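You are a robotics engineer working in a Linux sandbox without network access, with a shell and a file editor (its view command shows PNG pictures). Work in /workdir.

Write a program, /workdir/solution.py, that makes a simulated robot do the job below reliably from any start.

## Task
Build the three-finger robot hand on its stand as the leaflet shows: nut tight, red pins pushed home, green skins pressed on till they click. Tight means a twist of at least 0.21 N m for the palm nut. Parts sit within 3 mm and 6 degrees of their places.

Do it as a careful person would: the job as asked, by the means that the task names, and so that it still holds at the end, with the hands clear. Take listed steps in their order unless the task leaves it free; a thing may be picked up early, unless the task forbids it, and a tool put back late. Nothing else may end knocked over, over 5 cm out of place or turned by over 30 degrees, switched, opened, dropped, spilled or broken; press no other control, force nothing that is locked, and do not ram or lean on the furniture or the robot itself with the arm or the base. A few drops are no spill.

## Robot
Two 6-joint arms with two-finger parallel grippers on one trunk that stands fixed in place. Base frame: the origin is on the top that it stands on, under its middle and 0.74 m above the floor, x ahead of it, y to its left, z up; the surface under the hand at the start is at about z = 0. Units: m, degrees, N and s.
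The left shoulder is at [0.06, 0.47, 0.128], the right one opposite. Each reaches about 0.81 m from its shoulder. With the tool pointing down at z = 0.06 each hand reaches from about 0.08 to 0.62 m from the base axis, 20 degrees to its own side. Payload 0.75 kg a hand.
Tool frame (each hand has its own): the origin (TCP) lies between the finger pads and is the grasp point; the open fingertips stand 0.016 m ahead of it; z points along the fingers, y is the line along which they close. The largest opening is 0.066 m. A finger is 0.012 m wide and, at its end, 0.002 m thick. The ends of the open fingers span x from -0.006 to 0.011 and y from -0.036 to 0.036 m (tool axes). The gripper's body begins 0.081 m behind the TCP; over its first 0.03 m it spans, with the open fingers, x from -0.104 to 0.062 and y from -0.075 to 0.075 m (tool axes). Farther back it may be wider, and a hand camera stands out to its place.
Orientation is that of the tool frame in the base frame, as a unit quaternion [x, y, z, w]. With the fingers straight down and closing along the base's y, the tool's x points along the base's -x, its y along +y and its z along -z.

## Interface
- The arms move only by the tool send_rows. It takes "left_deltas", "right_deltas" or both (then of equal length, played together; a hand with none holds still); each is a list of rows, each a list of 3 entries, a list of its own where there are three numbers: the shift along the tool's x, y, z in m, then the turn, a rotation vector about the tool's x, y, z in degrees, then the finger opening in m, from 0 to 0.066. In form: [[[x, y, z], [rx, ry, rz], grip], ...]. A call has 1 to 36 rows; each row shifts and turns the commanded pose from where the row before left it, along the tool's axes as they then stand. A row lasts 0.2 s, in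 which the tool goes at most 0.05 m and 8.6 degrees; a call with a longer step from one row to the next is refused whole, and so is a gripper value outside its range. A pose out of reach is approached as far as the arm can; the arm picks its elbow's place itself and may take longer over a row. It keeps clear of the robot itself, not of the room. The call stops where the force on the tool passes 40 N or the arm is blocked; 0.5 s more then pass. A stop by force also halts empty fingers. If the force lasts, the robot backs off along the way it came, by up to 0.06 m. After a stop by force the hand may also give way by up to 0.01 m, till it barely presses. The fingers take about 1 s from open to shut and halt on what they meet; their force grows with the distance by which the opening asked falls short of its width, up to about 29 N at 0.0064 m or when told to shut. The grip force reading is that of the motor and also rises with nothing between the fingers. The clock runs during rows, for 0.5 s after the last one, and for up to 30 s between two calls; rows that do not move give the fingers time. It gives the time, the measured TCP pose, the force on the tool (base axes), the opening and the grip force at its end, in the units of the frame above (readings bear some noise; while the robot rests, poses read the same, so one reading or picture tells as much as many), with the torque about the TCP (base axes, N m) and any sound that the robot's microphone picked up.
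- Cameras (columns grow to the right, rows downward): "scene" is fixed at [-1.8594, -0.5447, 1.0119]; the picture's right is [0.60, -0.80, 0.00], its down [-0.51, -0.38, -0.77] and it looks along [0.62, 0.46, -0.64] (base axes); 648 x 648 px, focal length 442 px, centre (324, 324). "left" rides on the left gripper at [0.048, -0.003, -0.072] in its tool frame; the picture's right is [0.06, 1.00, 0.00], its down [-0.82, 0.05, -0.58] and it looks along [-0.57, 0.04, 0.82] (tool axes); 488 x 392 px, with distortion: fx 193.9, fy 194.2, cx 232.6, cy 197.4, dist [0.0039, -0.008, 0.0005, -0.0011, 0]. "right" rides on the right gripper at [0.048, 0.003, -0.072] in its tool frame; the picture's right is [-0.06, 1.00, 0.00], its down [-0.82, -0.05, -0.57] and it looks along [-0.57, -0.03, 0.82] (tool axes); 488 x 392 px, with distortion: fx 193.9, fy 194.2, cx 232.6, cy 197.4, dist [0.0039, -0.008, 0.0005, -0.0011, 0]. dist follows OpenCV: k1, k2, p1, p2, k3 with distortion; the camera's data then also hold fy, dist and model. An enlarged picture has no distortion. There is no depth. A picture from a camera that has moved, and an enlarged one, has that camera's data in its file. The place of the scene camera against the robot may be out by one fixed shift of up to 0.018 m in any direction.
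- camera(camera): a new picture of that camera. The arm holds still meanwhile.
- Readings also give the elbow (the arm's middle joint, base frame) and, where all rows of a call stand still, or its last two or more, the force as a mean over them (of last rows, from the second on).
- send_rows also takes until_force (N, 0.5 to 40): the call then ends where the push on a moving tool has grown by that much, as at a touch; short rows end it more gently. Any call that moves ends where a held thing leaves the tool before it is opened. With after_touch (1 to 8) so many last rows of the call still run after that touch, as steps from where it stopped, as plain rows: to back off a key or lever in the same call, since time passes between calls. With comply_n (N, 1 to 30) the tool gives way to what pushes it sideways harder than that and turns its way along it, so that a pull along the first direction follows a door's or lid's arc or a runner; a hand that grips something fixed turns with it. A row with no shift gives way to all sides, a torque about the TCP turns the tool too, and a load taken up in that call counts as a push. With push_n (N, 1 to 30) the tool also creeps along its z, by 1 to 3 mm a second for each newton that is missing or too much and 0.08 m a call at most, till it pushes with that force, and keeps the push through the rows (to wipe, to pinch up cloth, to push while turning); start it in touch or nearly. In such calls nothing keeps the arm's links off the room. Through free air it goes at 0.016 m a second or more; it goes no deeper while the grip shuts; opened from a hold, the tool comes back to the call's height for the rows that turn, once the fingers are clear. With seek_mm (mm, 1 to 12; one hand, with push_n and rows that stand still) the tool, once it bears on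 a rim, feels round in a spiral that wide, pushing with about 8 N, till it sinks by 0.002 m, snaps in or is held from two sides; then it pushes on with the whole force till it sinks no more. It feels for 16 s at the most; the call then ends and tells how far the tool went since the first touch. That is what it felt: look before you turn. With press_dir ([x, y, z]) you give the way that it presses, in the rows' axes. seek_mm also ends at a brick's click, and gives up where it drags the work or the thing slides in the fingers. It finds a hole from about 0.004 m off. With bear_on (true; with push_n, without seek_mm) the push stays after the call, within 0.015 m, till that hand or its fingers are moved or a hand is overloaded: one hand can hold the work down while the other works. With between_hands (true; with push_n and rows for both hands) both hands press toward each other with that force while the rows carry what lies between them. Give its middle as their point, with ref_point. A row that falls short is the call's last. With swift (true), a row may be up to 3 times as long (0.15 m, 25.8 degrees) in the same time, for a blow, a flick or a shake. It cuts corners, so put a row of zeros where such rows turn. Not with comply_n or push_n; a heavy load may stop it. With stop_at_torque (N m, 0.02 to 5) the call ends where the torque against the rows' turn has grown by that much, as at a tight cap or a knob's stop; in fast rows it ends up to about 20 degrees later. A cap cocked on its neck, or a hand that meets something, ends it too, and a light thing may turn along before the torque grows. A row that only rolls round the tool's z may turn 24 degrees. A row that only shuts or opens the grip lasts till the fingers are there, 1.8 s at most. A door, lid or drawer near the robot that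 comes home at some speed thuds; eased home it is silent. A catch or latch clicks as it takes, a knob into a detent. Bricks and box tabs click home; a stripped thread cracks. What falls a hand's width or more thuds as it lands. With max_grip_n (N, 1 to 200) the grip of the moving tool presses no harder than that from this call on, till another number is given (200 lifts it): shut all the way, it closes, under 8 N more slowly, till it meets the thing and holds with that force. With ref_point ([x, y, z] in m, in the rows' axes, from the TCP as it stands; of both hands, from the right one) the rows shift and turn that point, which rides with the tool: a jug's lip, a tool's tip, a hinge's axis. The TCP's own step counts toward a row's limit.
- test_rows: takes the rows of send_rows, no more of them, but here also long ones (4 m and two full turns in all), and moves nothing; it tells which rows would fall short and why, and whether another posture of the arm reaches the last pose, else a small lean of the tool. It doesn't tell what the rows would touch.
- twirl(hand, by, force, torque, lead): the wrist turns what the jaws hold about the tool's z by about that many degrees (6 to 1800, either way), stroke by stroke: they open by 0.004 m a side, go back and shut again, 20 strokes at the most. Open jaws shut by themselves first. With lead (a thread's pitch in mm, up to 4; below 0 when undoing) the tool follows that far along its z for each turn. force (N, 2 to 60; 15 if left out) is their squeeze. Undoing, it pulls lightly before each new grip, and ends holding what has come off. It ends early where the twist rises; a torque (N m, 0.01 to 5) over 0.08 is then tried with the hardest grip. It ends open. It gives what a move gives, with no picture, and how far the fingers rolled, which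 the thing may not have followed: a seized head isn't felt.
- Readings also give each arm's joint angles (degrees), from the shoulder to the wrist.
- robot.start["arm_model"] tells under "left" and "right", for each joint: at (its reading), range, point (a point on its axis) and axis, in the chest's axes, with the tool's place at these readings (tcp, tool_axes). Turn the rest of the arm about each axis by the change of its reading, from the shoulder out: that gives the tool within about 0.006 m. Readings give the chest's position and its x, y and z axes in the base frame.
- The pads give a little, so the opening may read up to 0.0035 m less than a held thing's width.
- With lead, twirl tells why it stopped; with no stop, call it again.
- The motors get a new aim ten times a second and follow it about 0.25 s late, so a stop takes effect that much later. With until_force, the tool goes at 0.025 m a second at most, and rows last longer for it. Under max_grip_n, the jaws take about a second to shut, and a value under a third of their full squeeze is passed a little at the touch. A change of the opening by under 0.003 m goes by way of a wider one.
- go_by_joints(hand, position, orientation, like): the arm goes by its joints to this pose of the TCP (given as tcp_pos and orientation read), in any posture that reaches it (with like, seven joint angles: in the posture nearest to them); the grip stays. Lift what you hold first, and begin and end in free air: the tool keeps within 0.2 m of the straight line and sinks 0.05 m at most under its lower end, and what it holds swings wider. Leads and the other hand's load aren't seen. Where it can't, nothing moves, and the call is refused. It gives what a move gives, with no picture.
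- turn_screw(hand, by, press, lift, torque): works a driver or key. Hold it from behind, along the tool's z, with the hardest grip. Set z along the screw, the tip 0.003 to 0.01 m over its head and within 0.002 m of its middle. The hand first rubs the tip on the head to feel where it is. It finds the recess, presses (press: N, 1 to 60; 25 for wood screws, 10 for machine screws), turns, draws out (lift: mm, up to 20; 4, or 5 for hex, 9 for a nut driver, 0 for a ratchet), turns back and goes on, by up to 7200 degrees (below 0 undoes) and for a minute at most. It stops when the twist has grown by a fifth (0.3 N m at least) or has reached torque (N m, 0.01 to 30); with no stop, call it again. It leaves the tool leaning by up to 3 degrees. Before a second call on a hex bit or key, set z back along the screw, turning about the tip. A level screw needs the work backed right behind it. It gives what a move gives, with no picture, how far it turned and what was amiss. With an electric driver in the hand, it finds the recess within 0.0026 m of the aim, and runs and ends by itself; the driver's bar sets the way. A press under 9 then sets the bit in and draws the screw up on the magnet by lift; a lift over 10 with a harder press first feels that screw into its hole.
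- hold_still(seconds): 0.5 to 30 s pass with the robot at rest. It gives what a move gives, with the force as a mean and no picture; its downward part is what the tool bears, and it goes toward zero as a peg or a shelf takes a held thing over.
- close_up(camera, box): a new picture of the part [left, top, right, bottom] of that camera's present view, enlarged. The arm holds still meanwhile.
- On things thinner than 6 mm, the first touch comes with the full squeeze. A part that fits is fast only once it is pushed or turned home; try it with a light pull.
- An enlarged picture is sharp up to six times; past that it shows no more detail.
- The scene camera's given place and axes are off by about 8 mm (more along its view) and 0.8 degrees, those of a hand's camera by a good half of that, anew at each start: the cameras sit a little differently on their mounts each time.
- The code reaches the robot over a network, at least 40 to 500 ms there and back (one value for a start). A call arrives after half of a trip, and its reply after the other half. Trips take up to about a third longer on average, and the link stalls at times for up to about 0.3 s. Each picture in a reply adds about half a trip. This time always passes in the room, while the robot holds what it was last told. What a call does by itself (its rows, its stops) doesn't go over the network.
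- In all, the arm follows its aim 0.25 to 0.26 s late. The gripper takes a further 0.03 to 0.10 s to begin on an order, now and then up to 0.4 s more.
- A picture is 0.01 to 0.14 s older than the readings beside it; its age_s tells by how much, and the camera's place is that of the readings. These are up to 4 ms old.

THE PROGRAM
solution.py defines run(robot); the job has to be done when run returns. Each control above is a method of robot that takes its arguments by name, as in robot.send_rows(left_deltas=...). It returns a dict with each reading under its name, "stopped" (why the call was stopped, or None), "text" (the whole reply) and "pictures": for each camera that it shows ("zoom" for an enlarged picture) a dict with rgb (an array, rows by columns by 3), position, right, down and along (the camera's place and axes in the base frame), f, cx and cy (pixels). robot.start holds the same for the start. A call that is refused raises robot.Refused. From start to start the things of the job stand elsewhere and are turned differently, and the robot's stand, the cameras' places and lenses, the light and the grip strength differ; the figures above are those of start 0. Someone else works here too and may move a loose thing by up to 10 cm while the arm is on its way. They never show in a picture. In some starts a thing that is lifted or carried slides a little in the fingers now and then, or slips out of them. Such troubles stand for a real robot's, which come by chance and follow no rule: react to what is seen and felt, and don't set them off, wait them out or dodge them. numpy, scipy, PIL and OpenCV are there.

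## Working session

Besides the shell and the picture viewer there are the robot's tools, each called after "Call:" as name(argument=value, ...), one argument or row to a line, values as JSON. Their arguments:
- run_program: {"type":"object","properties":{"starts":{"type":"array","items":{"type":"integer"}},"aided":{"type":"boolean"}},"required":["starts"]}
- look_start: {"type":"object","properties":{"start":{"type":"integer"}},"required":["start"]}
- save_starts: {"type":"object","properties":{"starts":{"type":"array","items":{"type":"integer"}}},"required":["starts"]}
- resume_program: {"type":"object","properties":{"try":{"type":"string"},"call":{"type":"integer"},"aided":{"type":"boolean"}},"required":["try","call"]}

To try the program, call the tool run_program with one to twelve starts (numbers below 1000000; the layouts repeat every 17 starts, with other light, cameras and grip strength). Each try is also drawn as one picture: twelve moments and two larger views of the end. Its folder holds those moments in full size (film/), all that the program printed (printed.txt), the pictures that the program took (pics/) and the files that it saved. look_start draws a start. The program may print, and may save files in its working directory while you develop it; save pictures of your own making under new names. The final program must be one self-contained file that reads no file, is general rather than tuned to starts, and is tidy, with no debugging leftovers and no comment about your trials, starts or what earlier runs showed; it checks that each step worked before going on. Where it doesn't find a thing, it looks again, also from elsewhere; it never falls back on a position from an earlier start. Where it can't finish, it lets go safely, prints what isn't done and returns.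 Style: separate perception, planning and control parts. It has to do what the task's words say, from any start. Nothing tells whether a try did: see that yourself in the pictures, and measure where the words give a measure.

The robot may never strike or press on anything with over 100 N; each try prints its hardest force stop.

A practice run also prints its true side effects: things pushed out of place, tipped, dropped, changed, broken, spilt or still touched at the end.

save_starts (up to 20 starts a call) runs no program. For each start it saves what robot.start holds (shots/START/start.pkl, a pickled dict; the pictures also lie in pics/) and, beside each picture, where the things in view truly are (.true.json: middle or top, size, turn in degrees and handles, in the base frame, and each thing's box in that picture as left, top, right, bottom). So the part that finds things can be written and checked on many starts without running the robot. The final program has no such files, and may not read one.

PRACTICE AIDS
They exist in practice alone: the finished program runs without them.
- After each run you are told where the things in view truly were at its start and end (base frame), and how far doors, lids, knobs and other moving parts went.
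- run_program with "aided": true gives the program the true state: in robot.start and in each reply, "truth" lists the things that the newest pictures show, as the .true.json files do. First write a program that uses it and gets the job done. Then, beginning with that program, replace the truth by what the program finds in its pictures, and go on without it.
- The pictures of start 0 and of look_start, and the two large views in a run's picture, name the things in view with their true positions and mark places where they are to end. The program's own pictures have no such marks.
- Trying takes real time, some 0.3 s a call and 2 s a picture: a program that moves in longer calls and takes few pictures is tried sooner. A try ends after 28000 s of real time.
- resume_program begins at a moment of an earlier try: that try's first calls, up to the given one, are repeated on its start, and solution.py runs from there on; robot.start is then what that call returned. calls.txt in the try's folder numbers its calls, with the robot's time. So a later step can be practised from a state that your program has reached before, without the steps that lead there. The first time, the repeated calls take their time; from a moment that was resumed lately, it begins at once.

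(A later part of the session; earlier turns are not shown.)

```bash
cd /workdir && wc -l src/*.py dev/*.py && ls runs | tail -20
```

```text
   232 src/a_geometry.py
   168 src/b_parts.py
   199 src/c_vision.py
   116 src/d_eye.py
   165 src/d_plan.py
   300 src/e_control.py
   403 src/f_job.py
    61 dev/ba.py
    62 dev/base.py
   159 dev/devtools.py
    57 dev/exp.py
    31 dev/exp2.py
    10 dev/exp_palm.py
    35 dev/exp_plant.py
    57 dev/exp_put.py
    26 dev/kin.py
    47 dev/lib.py
    15 dev/mont.py
    32 dev/plantest.py
    23 dev/probe.py
     4 dev/sub.py
    26 dev/tune.py
    13 dev/v.py
  2241 total
021_start1
022_start0
023_start10
023_start11
023_start13
023_start14
023_start16
023_start7
023_start8
023_start9
024_start1
024_start10
024_start2
024_start3
025_start100
025_start101
025_start102
025_start103
025_start109
025_start112
```

```bash
cd /workdir && cat src/f_job.py
```

```text
# ======================================================================================
# Control: what one hand does with the parts
# ======================================================================================

TIGHT = 0.21        # N m
PITCH = 1.0         # of the stud's thread
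WRIST_DRAG = 0.06   # N m of the twist that is read go into the wrist's own friction
SEEN = 0.58         # the share of a part's edges that has to be found
SEEN_WHOLE = 0.5    # the same for a kit or the stand, whose parts have some play


def assembly(base, placed):
    shape = Shape().add(base)
    for other, pose in placed:
        shape.add(other, pose)
    return shape


def is_seated(kind, offset):
    middle = (0, 0, kind.top / 2)
    return np.linalg.norm(carry(offset, middle) - middle) < 2.3 and lean(offset) < 4.5


class Hand:
    """One arm with its camera, the kit in front of it and its own idea of where things are."""

    def __init__(self, robot, side, board, parts, everything):
        self.arm = Arm(robot, side)
        self.eye = Eye(robot, self.arm)
        self.board, self.parts, self.everything = board, parts, everything
        self.sense = 1 if side == "left" else -1
        self.kit = self.stand = None
        self.part = self.held = None

    def kit_shape(self, without=None):
        return assembly(self.board, [(p.kind.shape, p.slot) for p in self.parts if p.state == "kit" and p is not without])

    def stand_shape(self):
        return assembly(STAND, [(p.kind.shape, p.seat) for p in self.everything if p.state == "built"])

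    def built(self):
        return Shape().add(self.stand_shape(), self.stand)

    def skyline(self):
        """The height of what stands on the bench."""
        return max([84.0] + [p.seat[2, 3] + p.kind.top + p.kind.plunge * (p.state == "placed")
                             for p in self.everything if p.state in ("placed", "built")])

    def blockers(self):
        found = [self.eye.fingers()]
        if self.part:
            found.append((self.part.kind.shape, inverse(self.eye.mount) @ self.held))
        return found

    def travel(self, tool):
        below = TIPS + 5
        if self.part:
            below = max(below, carry(self.held, self.part.kind.shape.corners())[:, 2].max() + 5)
        self.arm.travel(tool, self.skyline() + below + 12)

    def retire(self):
        """Takes the hand out of the way, to its own side."""
        self.travel(shift(220, 330 * self.sense, 260) @ pointing_down(-40 * self.sense))

    # ---- looking ----

    def register(self, fit, anew):
        calibration = self.arm.calibration
        if anew or not calibration.learn(self.arm.joints, self.eye.mount, fit):
            calibration.adopt(self.eye.pose @ fit.pose)
            if not calibration.learn(self.arm.joints, self.eye.mount, fit):
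                return None
        return calibration.landmark()

    def survey(self, shape, middle, turns):
        """Searches the bench round a place for a landmark, from one viewpoint after another."""
        for aside, reach in ((45, 100), (0, 130), (80, 130), (20, 180)):
            self.travel(viewpoint(self.arm, np.array([*middle, 30]), 230 + reach, aside * self.sense))
            fit = self.eye.search(shape, [shift(*middle) @ spin(z=turn) for turn in turns], reach, self.blockers())
            pose = self.register(fit, True) if fit.score > SEEN_WHOLE and fit.count > 200 else None
            if pose is not None:
                return pose
        raise Trouble("a kit or the stand is not to be seen")

    def follow(self, shape, pose, anew, reach=12.0):
        """Looks at a landmark from where the hand is; gives its pose, or None if it is not there."""
        fit = self.eye.sight(shape, inverse(self.eye.pose) @ pose, (8, 8, 5, 2, 2, 4), self.blockers(), reach)
        return self.register(fit, anew) if fit.score > SEEN_WHOLE and fit.count > 60 else None

    def find_kit(self):
        """Finds the kit and, by looking at it from several sides, how the joints' readings are out."""
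        shape = self.kit_shape()
        around = shift(120, 240 * self.sense) @ spin(z=-90) if self.kit is None else self.kit
        self.kit = self.survey(shape, around[:2, 3], heading(around) + np.arange(-30, 31, 6))
        for distance, aside in ((240, -10), (220, 110)):
            self.travel(viewpoint(self.arm, carry(self.kit, (0, 20, 20)), distance, aside * self.sense))
            seen = self.follow(shape, self.kit, False, reach=20)
            self.kit = self.kit if seen is None else seen

    def find_stand(self, around):
        self.stand = self.survey(self.stand_shape(), around[:2, 3], heading(around) + np.arange(-56, 57, 8))

    def see_stand(self, anew, reach=12.0):
        """Looks at the stand from where the hand is, then from a little higher, or else searches for it."""
        seen = self.follow(self.stand_shape(), self.stand, anew, reach)
        if seen is None:
            self.arm.move(raised(self.arm.pose, 12))
            seen = self.follow(self.stand_shape(), self.stand, True, 15)
        if seen is None:
            if self.part and self.part.kind is COVER:
                self.put_back()
            self.find_stand(self.stand)
            raise Trouble("the stand had to be found anew")
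        self.stand = seen

    def holds_part(self):
        return self.part is not None and self.arm.gap > 0.4 * self.part.kind.width

    def look_at_held(self):
        """Measures how the part sits in the fingers, in which it may have slid or swung."""
        back, shape, fingers = inverse(self.eye.mount), self.part.kind.shape, [self.eye.fingers()]
        pads, pose = back @ shift(PAD, 0, TIPS - 4), back @ self.held
        fit = self.eye.sight(shape, pose, (0.8, 0.5, 0.8, 1, 1.5, 1), fingers, 5, pads)
        change = np.abs(offset_of(inverse(pads) @ fit.pose @ inverse(pose) @ pads))
        if fit.score < 0.75 or (change > (1.5, 1.5, 1.5, 3, 3, 3)).any():
            swung = [pads @ spin(y=angle) @ inverse(pads) @ pose for angle in (-30, -20, -10, 10, 20, 30)]
            loose = self.eye.sight(shape, pose, (5, 0.5, 5, 1.5, 15, 1.5), fingers, 12, pads, swung)
            fit = loose if loose.score > fit.score else fit
        if fit.score < SEEN:
            raise Trouble("it is not to be seen in the fingers")
        self.held = self.eye.mount @ fit.pose

    # ---- fetching ----

    def take_hold(self, part, resting, scenery):
        """Grips a part that is expected in this pose, amid other things; tells whether it was there."""
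        arm, kind = self.arm, part.kind
        grasp, width = choose_grasp(arm, kind, resting, self.stand @ part.seat, self.built(), self.skyline())
        arm.opening = min(width + SPARE, OPEN)
        self.travel(raised(resting @ grasp, 45))
        back = inverse(self.eye.pose)
        leeway = (6, 0.7, 6, 0.3, 2, 0.3) if kind is PIN else (6, 6, 0.7, 0.3, 0.3, 3 if kind.turns else 0.01)
        fit = self.eye.sight(kind.shape, back @ resting, leeway, [self.eye.fingers(), (scenery, back)], 10)
        if fit.score < SEEN:
            return False
        resting = self.eye.pose @ fit.pose
        way = Approach(resting @ grasp, (PAD, 0, TIPS))
        arm.move(way.at(14), way.at(0), speed=40)
        arm.settle(way, 0, 1.0)
        self.held = inverse(arm.pose) @ resting
        self.held[1, 3] = inverse(grasp)[1, 3]
        arm.grip(0)
        if not width - 4 < arm.gap < width + 2:
            arm.grip(width + SPARE)
            raise Trouble("the fingers did not close on it")
        self.part, part.state = part, "held"
        return True

    def fetch(self, part):
        arm = self.arm
        if not self.take_hold(part, self.kit @ part.slot, Shape().add(self.kit_shape(without=part), self.kit)):
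            part.state = "lost"
            raise Trouble("it is not in its place")
        part.rest = arm.pose @ self.held
        arm.move(raised(arm.pose, 30), speed=30, free=False)
        arm.move(raised(arm.pose, 25))

    def look_for(self, part):
        self.find_kit()
        part.state = "kit"

    def put_back(self):
        """Sets the held part down where it came from."""
        arm, part = self.arm, self.part
        rest = best_seating(arm, part.kind, part.rest, self.held, self.built(), 0)[1]
        way = Approach(rest @ inverse(self.held), self.held[:3, 3])
        self.travel(way.at(45))
        if part.kind in (LINK, CORE):
            way = arm.peck(way, part.kind.plunge, 10)
        arm.settle(way, min(arm.left_of(way), 6), 0.7, free=False)
        arm.lower(way, -1)
        self.let_go(part, "kit")
        self.withdraw()

    # ---- fitting ----

    def way_to(self, seat):
        return Approach(seat @ inverse(self.held), carry(self.held, (0, 0, self.part.kind.foot)), seat[:3, 2])

    def aim(self, part):
        """Brings the held part close to its first touch; gives the way on from there, by what the camera sees."""
        arm, kind = self.arm, part.kind
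        self.look_at_held()
        cost, seat = best_seating(arm, kind, self.stand @ part.seat, self.held, self.built(), self.skyline())
        if cost >= 100:
            self.put_back()
            raise Trouble("its seat is out of reach with this grasp")
        turn = inverse(self.stand) @ seat
        self.travel(hovering(kind, seat, self.skyline()) @ inverse(self.held))
        self.see_stand(True)
        arm.move(self.way_to(self.stand @ turn).at(kind.plunge + 9), speed=50)
        self.look_at_held()
        self.see_stand(False, reach=5)
        return self.way_to(self.stand @ turn)

    def press(self, part, way):
        """Presses the held part on, harder and harder, till it is there."""
        arm, kind = self.arm, part.kind
        short = PIN_SHORT * (kind is PIN)
        gap = arm.lower(way, short)
        for force in {PIN: (1, 2.5, 4), SKIN: (5, 9, 13, 17, 22, 28)}.get(kind, (5, 10, 14)):
            gap = arm.press(way, max(gap - 5, short - 1), force)
            part.fast = kind is SKIN and "snap" in " ".join(arm.heard)
            if part.fast or (gap < short + 1.2 and kind is not SKIN):
                return
        if kind is SKIN:
            raise Trouble("it does not click")
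        if gap > short + 2.5:
            raise Trouble("it sticks short of its seat")

    def fit(self, part):
        arm, kind = self.arm, part.kind
        way = self.aim(part)
        arm.heard.clear()
        try:
            entered = arm.peck(way, kind.plunge, 12 if kind is COVER else 8)
            if kind is not NUT:
                self.press(part, entered)
        except Trouble:
            arm.move(arm.pose, way.at(kind.plunge + 9), speed=20, free=False)
            raise
        gap = arm.left_of(way)
        if kind is KNUCKLE:     # the cover goes on only if the knuckles stand in the middle of their pockets
            arm.move(way.at(gap + 1.2), free=False)
            arm.settle(way, gap + 1.2, 0.2, free=False)
        if kind is NUT:
            self.screw_down(part, gap)
        else:
            self.let_go(part, "placed")
        if kind is PIN:
            self.push_pin(part, gap, 3.5)
        self.withdraw()

    def let_go(self, part, state):
        arm = self.arm
        arm.relax()
        arm.grip(arm.gap + part.kind.release)
        part.state, part.tool, self.part = state, inverse(self.stand) @ arm.pose, None

    def withdraw(self):
        arm = self.arm
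        arm.move(arm.pose @ shift(z=-30), raised(arm.pose @ shift(z=-30), 15), speed=40)

    def push_pin(self, part, gap, firm):
        """Pushes a pin that sticks out by this much home with the shut fingertips, with this force at least."""
        arm, seat, tool = self.arm, self.stand @ part.seat, self.stand @ part.tool
        edge = np.array([PAD - 5 * np.sign(tool[:3, 0] @ seat[:3, 2]), 0, TIPS - 3])
        tool[:3, 3] += carry(seat, (0, 0, PIN.top)) - carry(tool, edge)
        way = Approach(tool, edge, seat[:3, 2])
        if arm.pose[2, 3] > tool[2, 3] + 15:
            self.travel(raised(way.at(gap + 6), 40))
        arm.move(way.at(gap + 6), speed=30)
        arm.grip(0.5)
        arm.settle(way, gap + 5, 1.0)
        for force in (2, 3.5, 5, 7, 9):
            gap = arm.press(way, max(gap - 8, -1), force)
            if force >= firm and gap < 1.8:
                break
        arm.move(way.at(10), speed=30, free=False)
        arm.opening, part.fast = 30, True

    # ---- checking ----

    def inspect(self, part):
        """How a part lies against its seat, or None if it is not there. A fault has to show from two places."""
        kind, faults = part.kind, []
        leeway = (0.4, 0.4, 5, 1, 1, 0.01) if kind is PIN else (1, 1, 5, 2, 2, 2 if kind.turns else 0.01)
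        for aside in (None, 0, 60, -60):
            if aside is not None:
                self.travel(viewpoint(self.arm, (self.stand @ part.seat)[:3, 3], 200, aside))
            self.see_stand(True)
            back = inverse(self.eye.pose)
            seat = back @ self.stand @ part.seat
            proud = [seat @ shift(z=kind.plunge * share) for share in (0.3, 0.6)]
            fit = self.eye.sight(kind.shape, seat, leeway, [self.eye.fingers(), (self.built(), back)], 6, None, proud, -2.2)
            if fit.score > SEEN and fit.count > 20:
                offset = inverse(seat) @ fit.pose
                if is_seated(kind, offset) or faults:
                    return offset
                faults.append(offset)
        return faults[0] if faults else None

    def finish(self, part):
        """Checks a part that was let go of on its seat, and does what is still wanting."""
        kind, offset = part.kind, self.inspect(part)
        if offset is None:
            part.state = "lost"
            raise Trouble("it is not on its seat")
        if kind is SKIN and part.fast or is_seated(kind, offset) and (part.fast or kind not in (NUT, PIN, SKIN)):
            part.state = "built"
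            return
        if kind is PIN:
            self.push_pin(part, offset[2, 3], 5)
        elif self.take_hold(part, self.stand @ part.seat @ offset, self.built()):
            if kind is NUT:
                self.screw_down(part, offset[2, 3])
            else:
                self.arm.move(raised(self.arm.pose, kind.plunge + 10), speed=20, free=False)
                raise Trouble("it was not seated")
        self.withdraw()
        raise Trouble("it was not home")

    # ---- the nut ----

    def regrip_nut(self, seat, height):
        """Turns the open hand back and grips the nut again; gives its height over its seat."""
        arm = self.arm
        arm.roll(stroke_ends(arm)[0], 24, rest=3)
        fit = self.eye.sight(NUT.shape, inverse(self.eye.pose) @ raised(seat, height), (1.5, 1.5, 1, 0.3, 0.3, 0.01),
                             [self.eye.fingers()], 4)
        if fit.score < SEEN:
            raise Trouble("it is not on the stud")
        nut, tool = self.eye.pose @ fit.pose, arm.pose
        tool[:3, 3] = carry(nut, (0, 0, NUT.tips + 1 + TIPS))
        arm.settle(Approach(tool, (0, 0, TIPS)), 0, 0.6)
        arm.grip(0)
        return (inverse(seat) @ nut)[2, 3]

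    def tighten(self):
        """Turns on in small steps till the twist is there or the fingers slip; gives the greatest twist."""
        twists = [0.0, 0.0]
        for _ in range(min(20, stroke_ends(self.arm)[1] // 2)):
            self.arm.roll(2.5, 1.25, rest=3)
            twists.append(-self.arm.twist - WRIST_DRAG)
            if np.mean(twists[-3:]) > 1.35 * TIGHT:
                break
        return np.convolve(twists + [0.0], np.ones(3) / 3, "valid").max()

    def screw_down(self, part, height):
        """Runs the held nut down the stud, stroke by stroke, tightens it and lets go."""
        arm, seat = self.arm, self.stand @ part.seat
        for _ in range(20):
            arm.move(raised(arm.pose, -1.5 if height > 4.5 else 0), free=False)
            before = arm.joints[5]
            ran = arm.roll(max(stroke_ends(arm)[1], 5), 12 if height > 1.5 else 4, stop_at_torque=0.15)
            height -= abs(arm.joints[5] - before) / 360 * PITCH
            part.fast = not ran and height < 1.5 and self.tighten() > 1.15 * TIGHT
            self.let_go(part, "placed")
            if part.fast:
                return
            height = self.regrip_nut(seat, height)
        arm.grip(arm.gap + 9)
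        raise Trouble("it does not get tight")


# ======================================================================================
# The job
# ======================================================================================

def install(hand, part):
    """Takes one part from the kit to its seat, going back a step wherever one does not work."""
    steps = {"kit": hand.fetch, "held": hand.fit, "placed": hand.finish, "lost": hand.look_for}
    troubles = 0
    while part.state != "built":
        try:
            steps[part.state](part)
        except Trouble as trouble:
            print(f"{part.kind.name}: {trouble}")
            troubles += 1
            if hand.part and not hand.holds_part():
                part.state, hand.part = "lost", None
            if troubles > 8:
                raise


def leave(hand):
    """Lets go of whatever the hand holds, safely, and takes it out of the way."""
    for step in [hand.put_back] * bool(hand.part) + [hand.retire]:
        try:
            step()
        except Trouble as trouble:
            print(f"{hand.arm.side} hand: {trouble}")


def run(robot):
    palm, digits = leaflet()
    parts, stand = palm + digits, shift(175, -35)
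    for side, board, share in (("left", make_knuckle_kit(), palm), ("right", make_finger_kit(), digits)):
        hand = Hand(robot, side, board, share, parts)
        try:
            hand.find_kit()
            hand.find_stand(stand)
            for part in share:
                install(hand, part)
            stand = hand.stand
        except Trouble as trouble:
            print(f"Giving up ({trouble}). Not done:", ", ".join(p.kind.name for p in parts if p.state != "built"))
            return
        finally:
            leave(hand)
    print("The hand is built.")
```

```bash
cd /workdir && cat src/a_geometry.py src/b_parts.py
```

```text
"""Builds the three-finger robot hand on its stand, in the order of the leaflet.

Lengths are in millimetres and angles in degrees, except where the robot is spoken to.
"""
from dataclasses import dataclass
from functools import cache

import cv2
import numpy as np
from scipy.spatial import ConvexHull
from scipy.spatial.transform import Rotation


# ======================================================================================
# Geometry
# ======================================================================================

def frame(position=(0, 0, 0), turn=(0, 0, 0)):
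    """A pose from a position and a rotation vector in degrees."""
    pose = np.eye(4)
    pose[:3, :3] = cv2.Rodrigues(np.radians(np.asarray(turn, float)))[0]
    pose[:3, 3] = position
    return pose


def shift(x=0.0, y=0.0, z=0.0):
    return frame((x, y, z))


def spin(x=0.0, y=0.0, z=0.0):
    return frame(turn=(x, y, z))


def inverse(pose):
    back = np.eye(4)
    back[:3, :3] = pose[:3, :3].T
    back[:3, 3] = -pose[:3, :3].T @ pose[:3, 3]
    return back


def carry(pose, points):
    return np.asarray(points, float) @ pose[:3, :3].T + pose[:3, 3]


def turn_of(pose):
    return Rotation.from_matrix(pose[:3, :3]).as_rotvec(degrees=True)


def offset_of(pose):
    """Shift and rotation vector of a pose, as six numbers."""
    return np.r_[pose[:3, 3], turn_of(pose)]


def heading(pose):
    return np.degrees(np.arctan2(pose[1, 0], pose[0, 0]))


def lean(pose):
    return np.degrees(np.arccos(np.clip(pose[2, 2], -1, 1)))


def wrap(angle, period=360.0):
    return (angle + period / 2) % period - period / 2


def unit(vectors):
    vectors = np.asarray(vectors, float)
    return vectors / np.maximum(np.linalg.norm(vectors, axis=-1, keepdims=True), 1e-12)


class Shape:
    """A rigid thing as the edges that it shows and the convex solids with which it hides others."""

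    SPACING = 1.5

    def __init__(self, detail=12.0):
        self.detail = detail                    # the most pixels to a millimetre at which its edges look smooth
        self.creases = np.zeros((0, 4, 3))      # point, tangent and the normals of both faces
        self.fillets = np.zeros(0)              # the radius with which each crease is rounded
        self.rounds = np.zeros((0, 3, 3))       # point on the axis, axis, (radius, normal's radial and axial part)
        self.solids = []                        # (plane normals, plane offsets, centre, radius, windows)

    def add(self, other, pose=np.eye(4)):
        turn = pose[:3, :3]
        creases = other.creases @ turn.T
        creases[:, 0] += pose[:3, 3]
        rounds = other.rounds.copy()
        rounds[:, 0], rounds[:, 1] = carry(pose, rounds[:, 0]), rounds[:, 1] @ turn.T
        self.creases = np.concatenate([self.creases, creases])
        self.fillets = np.concatenate([self.fillets, other.fillets])
        self.rounds = np.concatenate([self.rounds, rounds])
        for normals, offsets, centre, radius, windows in other.solids:
            normals, windows = normals @ turn.T, [(back @ inverse(pose), half) for back, half in windows]
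            self.solids.append((normals, offsets + normals @ pose[:3, 3], carry(pose, centre), radius, windows))
        return self

    def corners(self):
        return np.concatenate([self.creases[:, 0], self.rounds[:, 0]])

    def _crease(self, points, tangents, one, other, fillet):
        rows = np.stack(np.broadcast_arrays(points, tangents, one, other), axis=1)
        self.creases = np.concatenate([self.creases, rows])
        self.fillets = np.concatenate([self.fillets, np.full(len(rows), float(fillet))])

    def line(self, start, end, one, other, spacing=SPACING, fillet=0.0):
        start, end = np.asarray(start, float), np.asarray(end, float)
        length = np.linalg.norm(end - start)
        count = max(1, int(round((length - 1.5) / spacing)))
        margin = min(0.75 / length, 0.4)
        along = margin + (1 - 2 * margin) * (np.arange(count) + 0.5) / count
        self._crease(start + along[:, None] * (end - start), unit(end - start), unit(one), unit(other), fillet)
        return self

    def rim(self, length, width, z, spacing=SPACING):
        """A rectangular outline on a face that looks up."""
        corners = [(sx * length / 2, sy * width / 2, z) for sx, sy in ((1, 1), (-1, 1), (-1, -1), (1, -1))]
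        for i in range(4):
            self.line(corners[i - 1], corners[i], (0, 0, 1), (0, 0, 1), spacing)
        return self

    def ring(self, radius, z, one=(0, 1), other=(0, 1), spacing=SPACING, fillet=0.0):
        """A circle about z; the faces' normals are given by their radial and axial part."""
        count = max(20, int(2 * np.pi * radius / spacing))
        angle = (np.arange(count) + 0.5) * 2 * np.pi / count
        out = np.stack([np.cos(angle), np.sin(angle), 0 * angle], axis=1)
        up = np.array([0.0, 0.0, 1.0])
        faces = [out * face[0] + up * face[1] for face in (one, other)]
        self._crease(out * radius + up * z, np.cross(up, out), *faces, fillet)
        return self

    def box(self, length, width, bottom, top, spacing=SPACING, fillet=0.0):
        """A block whose upright edges may be rounded."""
        half = np.array([length, width, top - bottom]) / 2
        centre = np.array([0, 0, (bottom + top) / 2])
        axes = np.eye(3)
        for i in range(3):
            j, k = (i + 1) % 3, (i + 2) % 3
            for one in (axes[j], -axes[j]):
                for other in (axes[k], -axes[k]):
                    middle, reach = centre + (one + other) * half, axes[i] * (half - fillet * (i < 2))
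                    self.line(middle - reach, middle + reach, one, other, spacing, fillet * (i == 2))
        normals = np.vstack([axes, -axes])
        self.solids.append((normals, normals @ centre + np.tile(half, 2), centre, np.linalg.norm(half), []))
        return self

    def hull(self, corners):
        """A solid round these corners that shows no edges of its own."""
        corners = np.asarray(corners, float)
        planes = np.unique(ConvexHull(corners).equations.round(6), axis=0)
        centre = corners.mean(0)
        self.solids.append((planes[:, :3], -planes[:, 3], centre, np.linalg.norm(corners - centre, axis=1).max(), []))
        return self

    def turned(self, profile, spacing=SPACING, fillet=0.0):
        """A convex body about z, from its (radius, z) corners, bottom to top."""
        profile = np.array([(0, profile[0][1])] + list(profile) + [(0, profile[-1][1])], float)
        steps = np.diff(profile, axis=0)
        lengths = np.linalg.norm(steps, axis=1)
        faces = unit(np.stack([steps[:, 1], -steps[:, 0]], axis=1))
        angle = np.arange(16) * np.pi / 8
        normals, offsets = [(0, 0, -1), (0, 0, 1)], [-profile[0, 1], profile[-1, 1]]
        for i in range(1, len(steps)):
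            if lengths[i] > 0 and lengths[i - 1] > 0 and faces[i] @ faces[i - 1] < 0.8:
                self.ring(*profile[i], faces[i - 1], faces[i], spacing, fillet)
            if i == len(steps) - 1:
                break
            count = max(1, int(round(lengths[i] / spacing)))
            for radius, z in profile[i] + steps[i] * ((np.arange(count) + 0.5) / count)[:, None]:
                row = [[(0, 0, z), (0, 0, 1), (radius, *faces[i])]]
                self.rounds = np.concatenate([self.rounds, row])
            normals += [(faces[i][0] * np.cos(a), faces[i][0] * np.sin(a), faces[i][1]) for a in angle]
            offsets += [faces[i] @ (profile[i] * (0.98, 1))] * len(angle)
        centre = np.array([0, 0, (profile[0, 1] + profile[-1, 1]) / 2])
        radius = np.linalg.norm(profile - (0, centre[2]), axis=1).max()
        self.solids.append((np.array(normals, float), np.array(offsets), centre, radius, []))
        return self

    def window(self, pose, length, width, bottom, top):
        """A rectangular opening right through the solid that was added last."""
        self.solids[-1][4].append((inverse(pose), np.array([length, width]) / 2))
        return self.add(Shape().rim(length, width, bottom).rim(length, width, top), pose)

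    def edges(self, eye):
        """Points and tangents of the creases and outlines that the eye sees."""
        corner, tangent, one, other = self.creases.transpose(1, 0, 2)
        sight = unit(eye - corner)
        faces = np.stack([(sight * one).sum(1), (sight * other).sum(1)])
        facing = faces.max(0) > 0.03
        grazing = unit(np.cross(tangent, sight))
        grazing *= np.sign((grazing * (one + other)).sum(1, keepdims=True))
        bulge = np.where(faces.min(0)[:, None] > 0.03, unit(one + other), grazing)
        rounded = corner + (bulge - one - other) * self.fillets[:, None]
        points, tangents = [rounded[facing]], [tangent[facing]]
        corners = [corner[facing]]
        base, axis, (radius, radial, axial) = self.rounds[:, 0], self.rounds[:, 1], self.rounds[:, 2].T
        height = ((eye - base) * axis).sum(1)
        aside = eye - base - axis * height[:, None]
        cosine = (radius - axial * height / np.maximum(radial, 1e-6)) / np.maximum(np.linalg.norm(aside, axis=1), 1e-6)
        real = np.abs(cosine) < 1
        sine = np.sqrt(np.maximum(1 - cosine ** 2, 0))
        for side in (1, -1):
            out = unit(aside) * cosine[:, None] + np.cross(axis, unit(aside)) * (side * sine)[:, None]
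            point = base + out * radius[:, None]
            points.append(point[real])
            corners.append(point[real])
            tangents.append(unit(np.cross(out * radial[:, None] + axis * axial[:, None], eye - point))[real])
        shown = ~self.hides(np.concatenate(corners), eye)
        return np.concatenate(points)[shown], np.concatenate(tangents)[shown]

    def clearance(self, points):
        """How far the nearest of the points stays from the solids, roughly."""
        return min((points @ normals.T - offsets).max(1).min() for normals, offsets, *_ in self.solids)

    def hides(self, points, eye, grown=-0.12):
        """Which of the points the solids hide from the eye."""
        hidden = np.zeros(len(points), bool)
        rays = eye - points
        span = np.maximum((rays ** 2).sum(1), 1e-9)
        for normals, offsets, centre, radius, windows in self.solids:
            nearest = np.clip(((centre - points) * rays).sum(1) / span, 0, 1)
            miss = np.linalg.norm(points + rays * nearest[:, None] - centre, axis=1)
            near = np.flatnonzero((miss < radius + max(grown, 0)) & ~hidden)
            if len(near):
                room, rate = offsets + grown - points[near] @ normals.T, rays[near] @ normals.T
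                reach = room / np.where(np.abs(rate) < 1e-9, 1e-9, rate)
                enter = np.where(rate <= -1e-9, reach, 0).max(1)
                leave = np.where(rate > -1e-9, reach, 1).min(1)
                hidden[near] = enter < leave
                for back, half in windows:
                    ends = carry(back, points[near] + rays[near] * np.clip([enter, leave], 0, 1)[..., None])
                    hidden[near] &= (np.abs(ends[..., :2]) > half - grown).any(axis=(0, 2))
        return hidden


# ======================================================================================
# The parts, as measured. Each has its origin in the middle of the face that it comes to rest on.
# ======================================================================================

def dome(radius, z):
    return [(radius * np.cos(a), z + radius * np.sin(a)) for a in np.radians([0, 15, 30, 45, 60, 75, 85])]


def make_stand():
    shape = Shape().turned([(60, 36.1), (60, 50)], spacing=2).turned([(2.85, 50), (2.85, 82.1), (2, 83.2)])
    for k in range(3):
        shape.add(Shape().rim(31.1, 25.1, 50), spin(z=120 * k) @ shift(38))
    for k in range(4):
        shape.add(Shape().turned([(4.4, 14), (4.4, 18.8)]), spin(z=90 * k) @ shift(54.1, 54.1))
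    return shape


def make_knuckle():
    shape = Shape().box(30, 23.8, 1, 9.9).box(21.9, 23.8, 9.9, 41).rim(12.3, 10.6, 41)
    for side in (90, -90):
        shape.add(Shape().ring(3.1, 11.9), shift(z=30.1) @ spin(x=side))
    return shape


def make_cover():
    shape = Shape().turned([(59.85, 0), (59.85, 5)], spacing=2)
    for k in range(3):
        shape.window(spin(z=120 * k) @ shift(38), 23.3, 25.35, 0, 5)
    return shape.turned([(14.8, 5), (14.8, 23)]).ring(3.55, 23)


def make_nut():
    return Shape(detail=3.5).turned([(14.8, 1.8), (14.8, 13.9)]).ring(3.25, 13.9)


def make_link():
    shape = Shape().box(21.95, 19.95, 0, 45.7, fillet=1.05).ring(4.42, 45.7).box(11.5, 9.8, -21, 0)
    for side in (90, -90):
        for z in (8.25, 28.3):
            shape.add(Shape().ring(2.75, 10.25), shift(z=z) @ spin(x=side))
    return shape


def make_pin():
    head = Shape().turned([(5.65, 0), (6.52, 0.87), (6.52, 11.25), (5.72, 12.05)])
    return head.turned([(2, -24.8), (2.63, -23.8), (2.63, 0)])


def make_core():
    shape = Shape().turned([(3, -9), (4, -8), (4, 0)]).turned([(9.42, 0), (9.42, 8.8), (8.9, 9.6)])
    return shape.turned([(5.97, 9.6)] + dome(5.97, 21.3))


def make_skin():
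    return Shape().turned([(9.4, 0)] + dome(9.4, 17.6))


def make_knuckle_kit():
    return Shape().box(220, 220, 0, 7, spacing=4)


def make_finger_kit():
    shape = Shape().box(200, 220, 0, 7, spacing=4)
    for x in (-62, 0, 62):
        shape.add(Shape().box(20.3, 18.4, 7, 29.6), shift(x, 80)).add(Shape().box(16.3, 16.3, 7, 17.6), shift(x, -32))
    return shape


def make_finger_outlines(gap):
    """The outlines of both fingertips as their camera sees them, in the tool's frame."""
    shape, facing = Shape(), (0.5, 0, -1)
    for side in (1, -1):
        y = gap / 2
        shape.line((-2.35, side * (y + 0.1), 15), (-16, side * (y + 4), -24), facing, facing, 1.0)
        shape.line((-2, side * y, 16), (8, side * y, 16), facing, facing, 0.6)
        shape.line((7.8, side * (y + 2.4), 15), (13.1, side * (y + 13), -9), facing, facing, 1.0)
    return shape


def slab(xs, ys, zs):
    return [(x, y, z) for x in xs for y in ys for z in zs]


TIPS = 16.0     # from the tool's origin to the fingertips
PAD = 3.0       # the middle of a fingertip, along the tool's x
WEDGE = slab((-2, 8), (0, 2), [16]) + slab((-19.5, 22.5), (4.5, 26), [-38]) + slab((-27, 26), (6.5, 28), [-63])
LOBE = slab((20, 30), (5, 27), [-44]) + slab((20, 33), (6, 28), [-54]) + slab((20, 29), (6.5, 28), [-66])
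BODY = np.array(slab((-17, 23), (-75, -40, 0, 40, 75), (-81, -105)) + slab((45, 62), (-9, 9), (-70, -90))
                + slab((-60, -82, -104), (-32, 0, 32), (-100, -140)), float)


def make_fingers(gap):
    """Both fingers as solids."""
    shape = Shape()
    for side in (1, -1):
        for corners in (WEDGE, LOBE):
            shape.hull((np.array(corners) + (0, gap / 2, 0)) * (1, side, 1))
    return shape


@cache
def finger_points(gap, upto=TIPS):
    """Points all through both fingers, up to this far along the tool."""
    corners = np.array(WEDGE) + (0, gap / 2, 0)
    one, other = np.triu_indices(len(corners), 1)
    points = np.concatenate([corners[one] + share * (corners[other] - corners[one]) for share in np.linspace(0, 1, 13)])
    points = np.concatenate([points[points[:, 2] <= upto], np.array(LOBE) + (0, gap / 2, 0)])
    return np.concatenate([points, points * (1, -1, 1)])


def make_mast():
    """The robot's own mast, which leans back from its foot."""
    shape = Shape().turned([(60, 0), (60, 30), (48, 70), (36, 115)])
    return shape.add(Shape().turned([(22, 0), (22, 600)]), shift(-18, 0, 100) @ spin(y=-16.7))


@dataclass(eq=False)
class Kind:
    """What is known of one sort of part, in its own frame."""
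    name: str
    shape: Shape
    turns: tuple        # the turns about z that leave it alike; none for a round part
    width: float        # between the fingers
    tips: float         # where the fingertips grip it
    foot: float         # its lowest point
    top: float
    plunge: float       # the way from the first touch to its seat
    release: float = 9.0    # how far the fingers open to let go of it


KNUCKLE = Kind("knuckle", make_knuckle(), (0, 180), 23.8, 27, 0, 41, 10)
COVER = Kind("cover", make_cover(), (0, 120, 240), 29.6, 14.5, 0, 23, 31, 5)
NUT = Kind("nut", make_nut(), (), 29.7, 5, 0, 14, 10)
LINK = Kind("link", make_link(), (0, 180), 19.8, 33, -21, 45.7, 21)
PIN = Kind("pin", make_pin(), (), 13.0, 0, -24.8, 12, 25)
CORE = Kind("core", make_core(), (), 18.8, 3.5, -9, 27.3, 9)
SKIN = Kind("skin", make_skin(), (), 18.8, 7, 0, 27, 17)


@dataclass(eq=False)
class Part:
    """One part with its place in the kit and its seat on the stand."""
    kind: Kind
    slot: np.ndarray
    seat: np.ndarray
    state: str = "kit"      # then "held", "placed" and "built"; "lost" while it is nowhere to be seen
    fast: bool = False      # whether it was felt or heard to go home
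    rest: np.ndarray = None     # where it was picked up
    tool: np.ndarray = None     # where the hand let go of it, in the stand's frame


def leaflet():
    """The parts in the order of their assembly, for the knuckle kit and for the finger kit."""
    fingers = [spin(z=120 * k) @ shift(38) for k in range(3)]
    columns = (-62, 0, 62)
    palm = [Part(KNUCKLE, shift(x, -62, 7), finger @ shift(z=40)) for x, finger in zip((-66, 0, 66), fingers)]
    palm += [Part(COVER, shift(-38, 38.2, 7) @ spin(z=90), shift(z=50)), Part(NUT, shift(68, 55, 7), shift(z=73))]
    digits = [Part(kind, shift(x) @ slot, finger @ seat) for kind, slot, seat in (
        (LINK, shift(0, 80, 29.7), shift(z=81)),
        (PIN, shift(0, 16, 13.75) @ spin(x=90), shift(0, 12.4, 69.9) @ spin(x=-90)),
        (CORE, shift(0, -32, 17.7), shift(z=127.2)),
        (SKIN, shift(0, -76.1, 7.45), shift(z=137.2))) for x, finger in zip(columns, fingers)]
    return palm, digits


STAND, MAST = make_stand(), make_mast()
```

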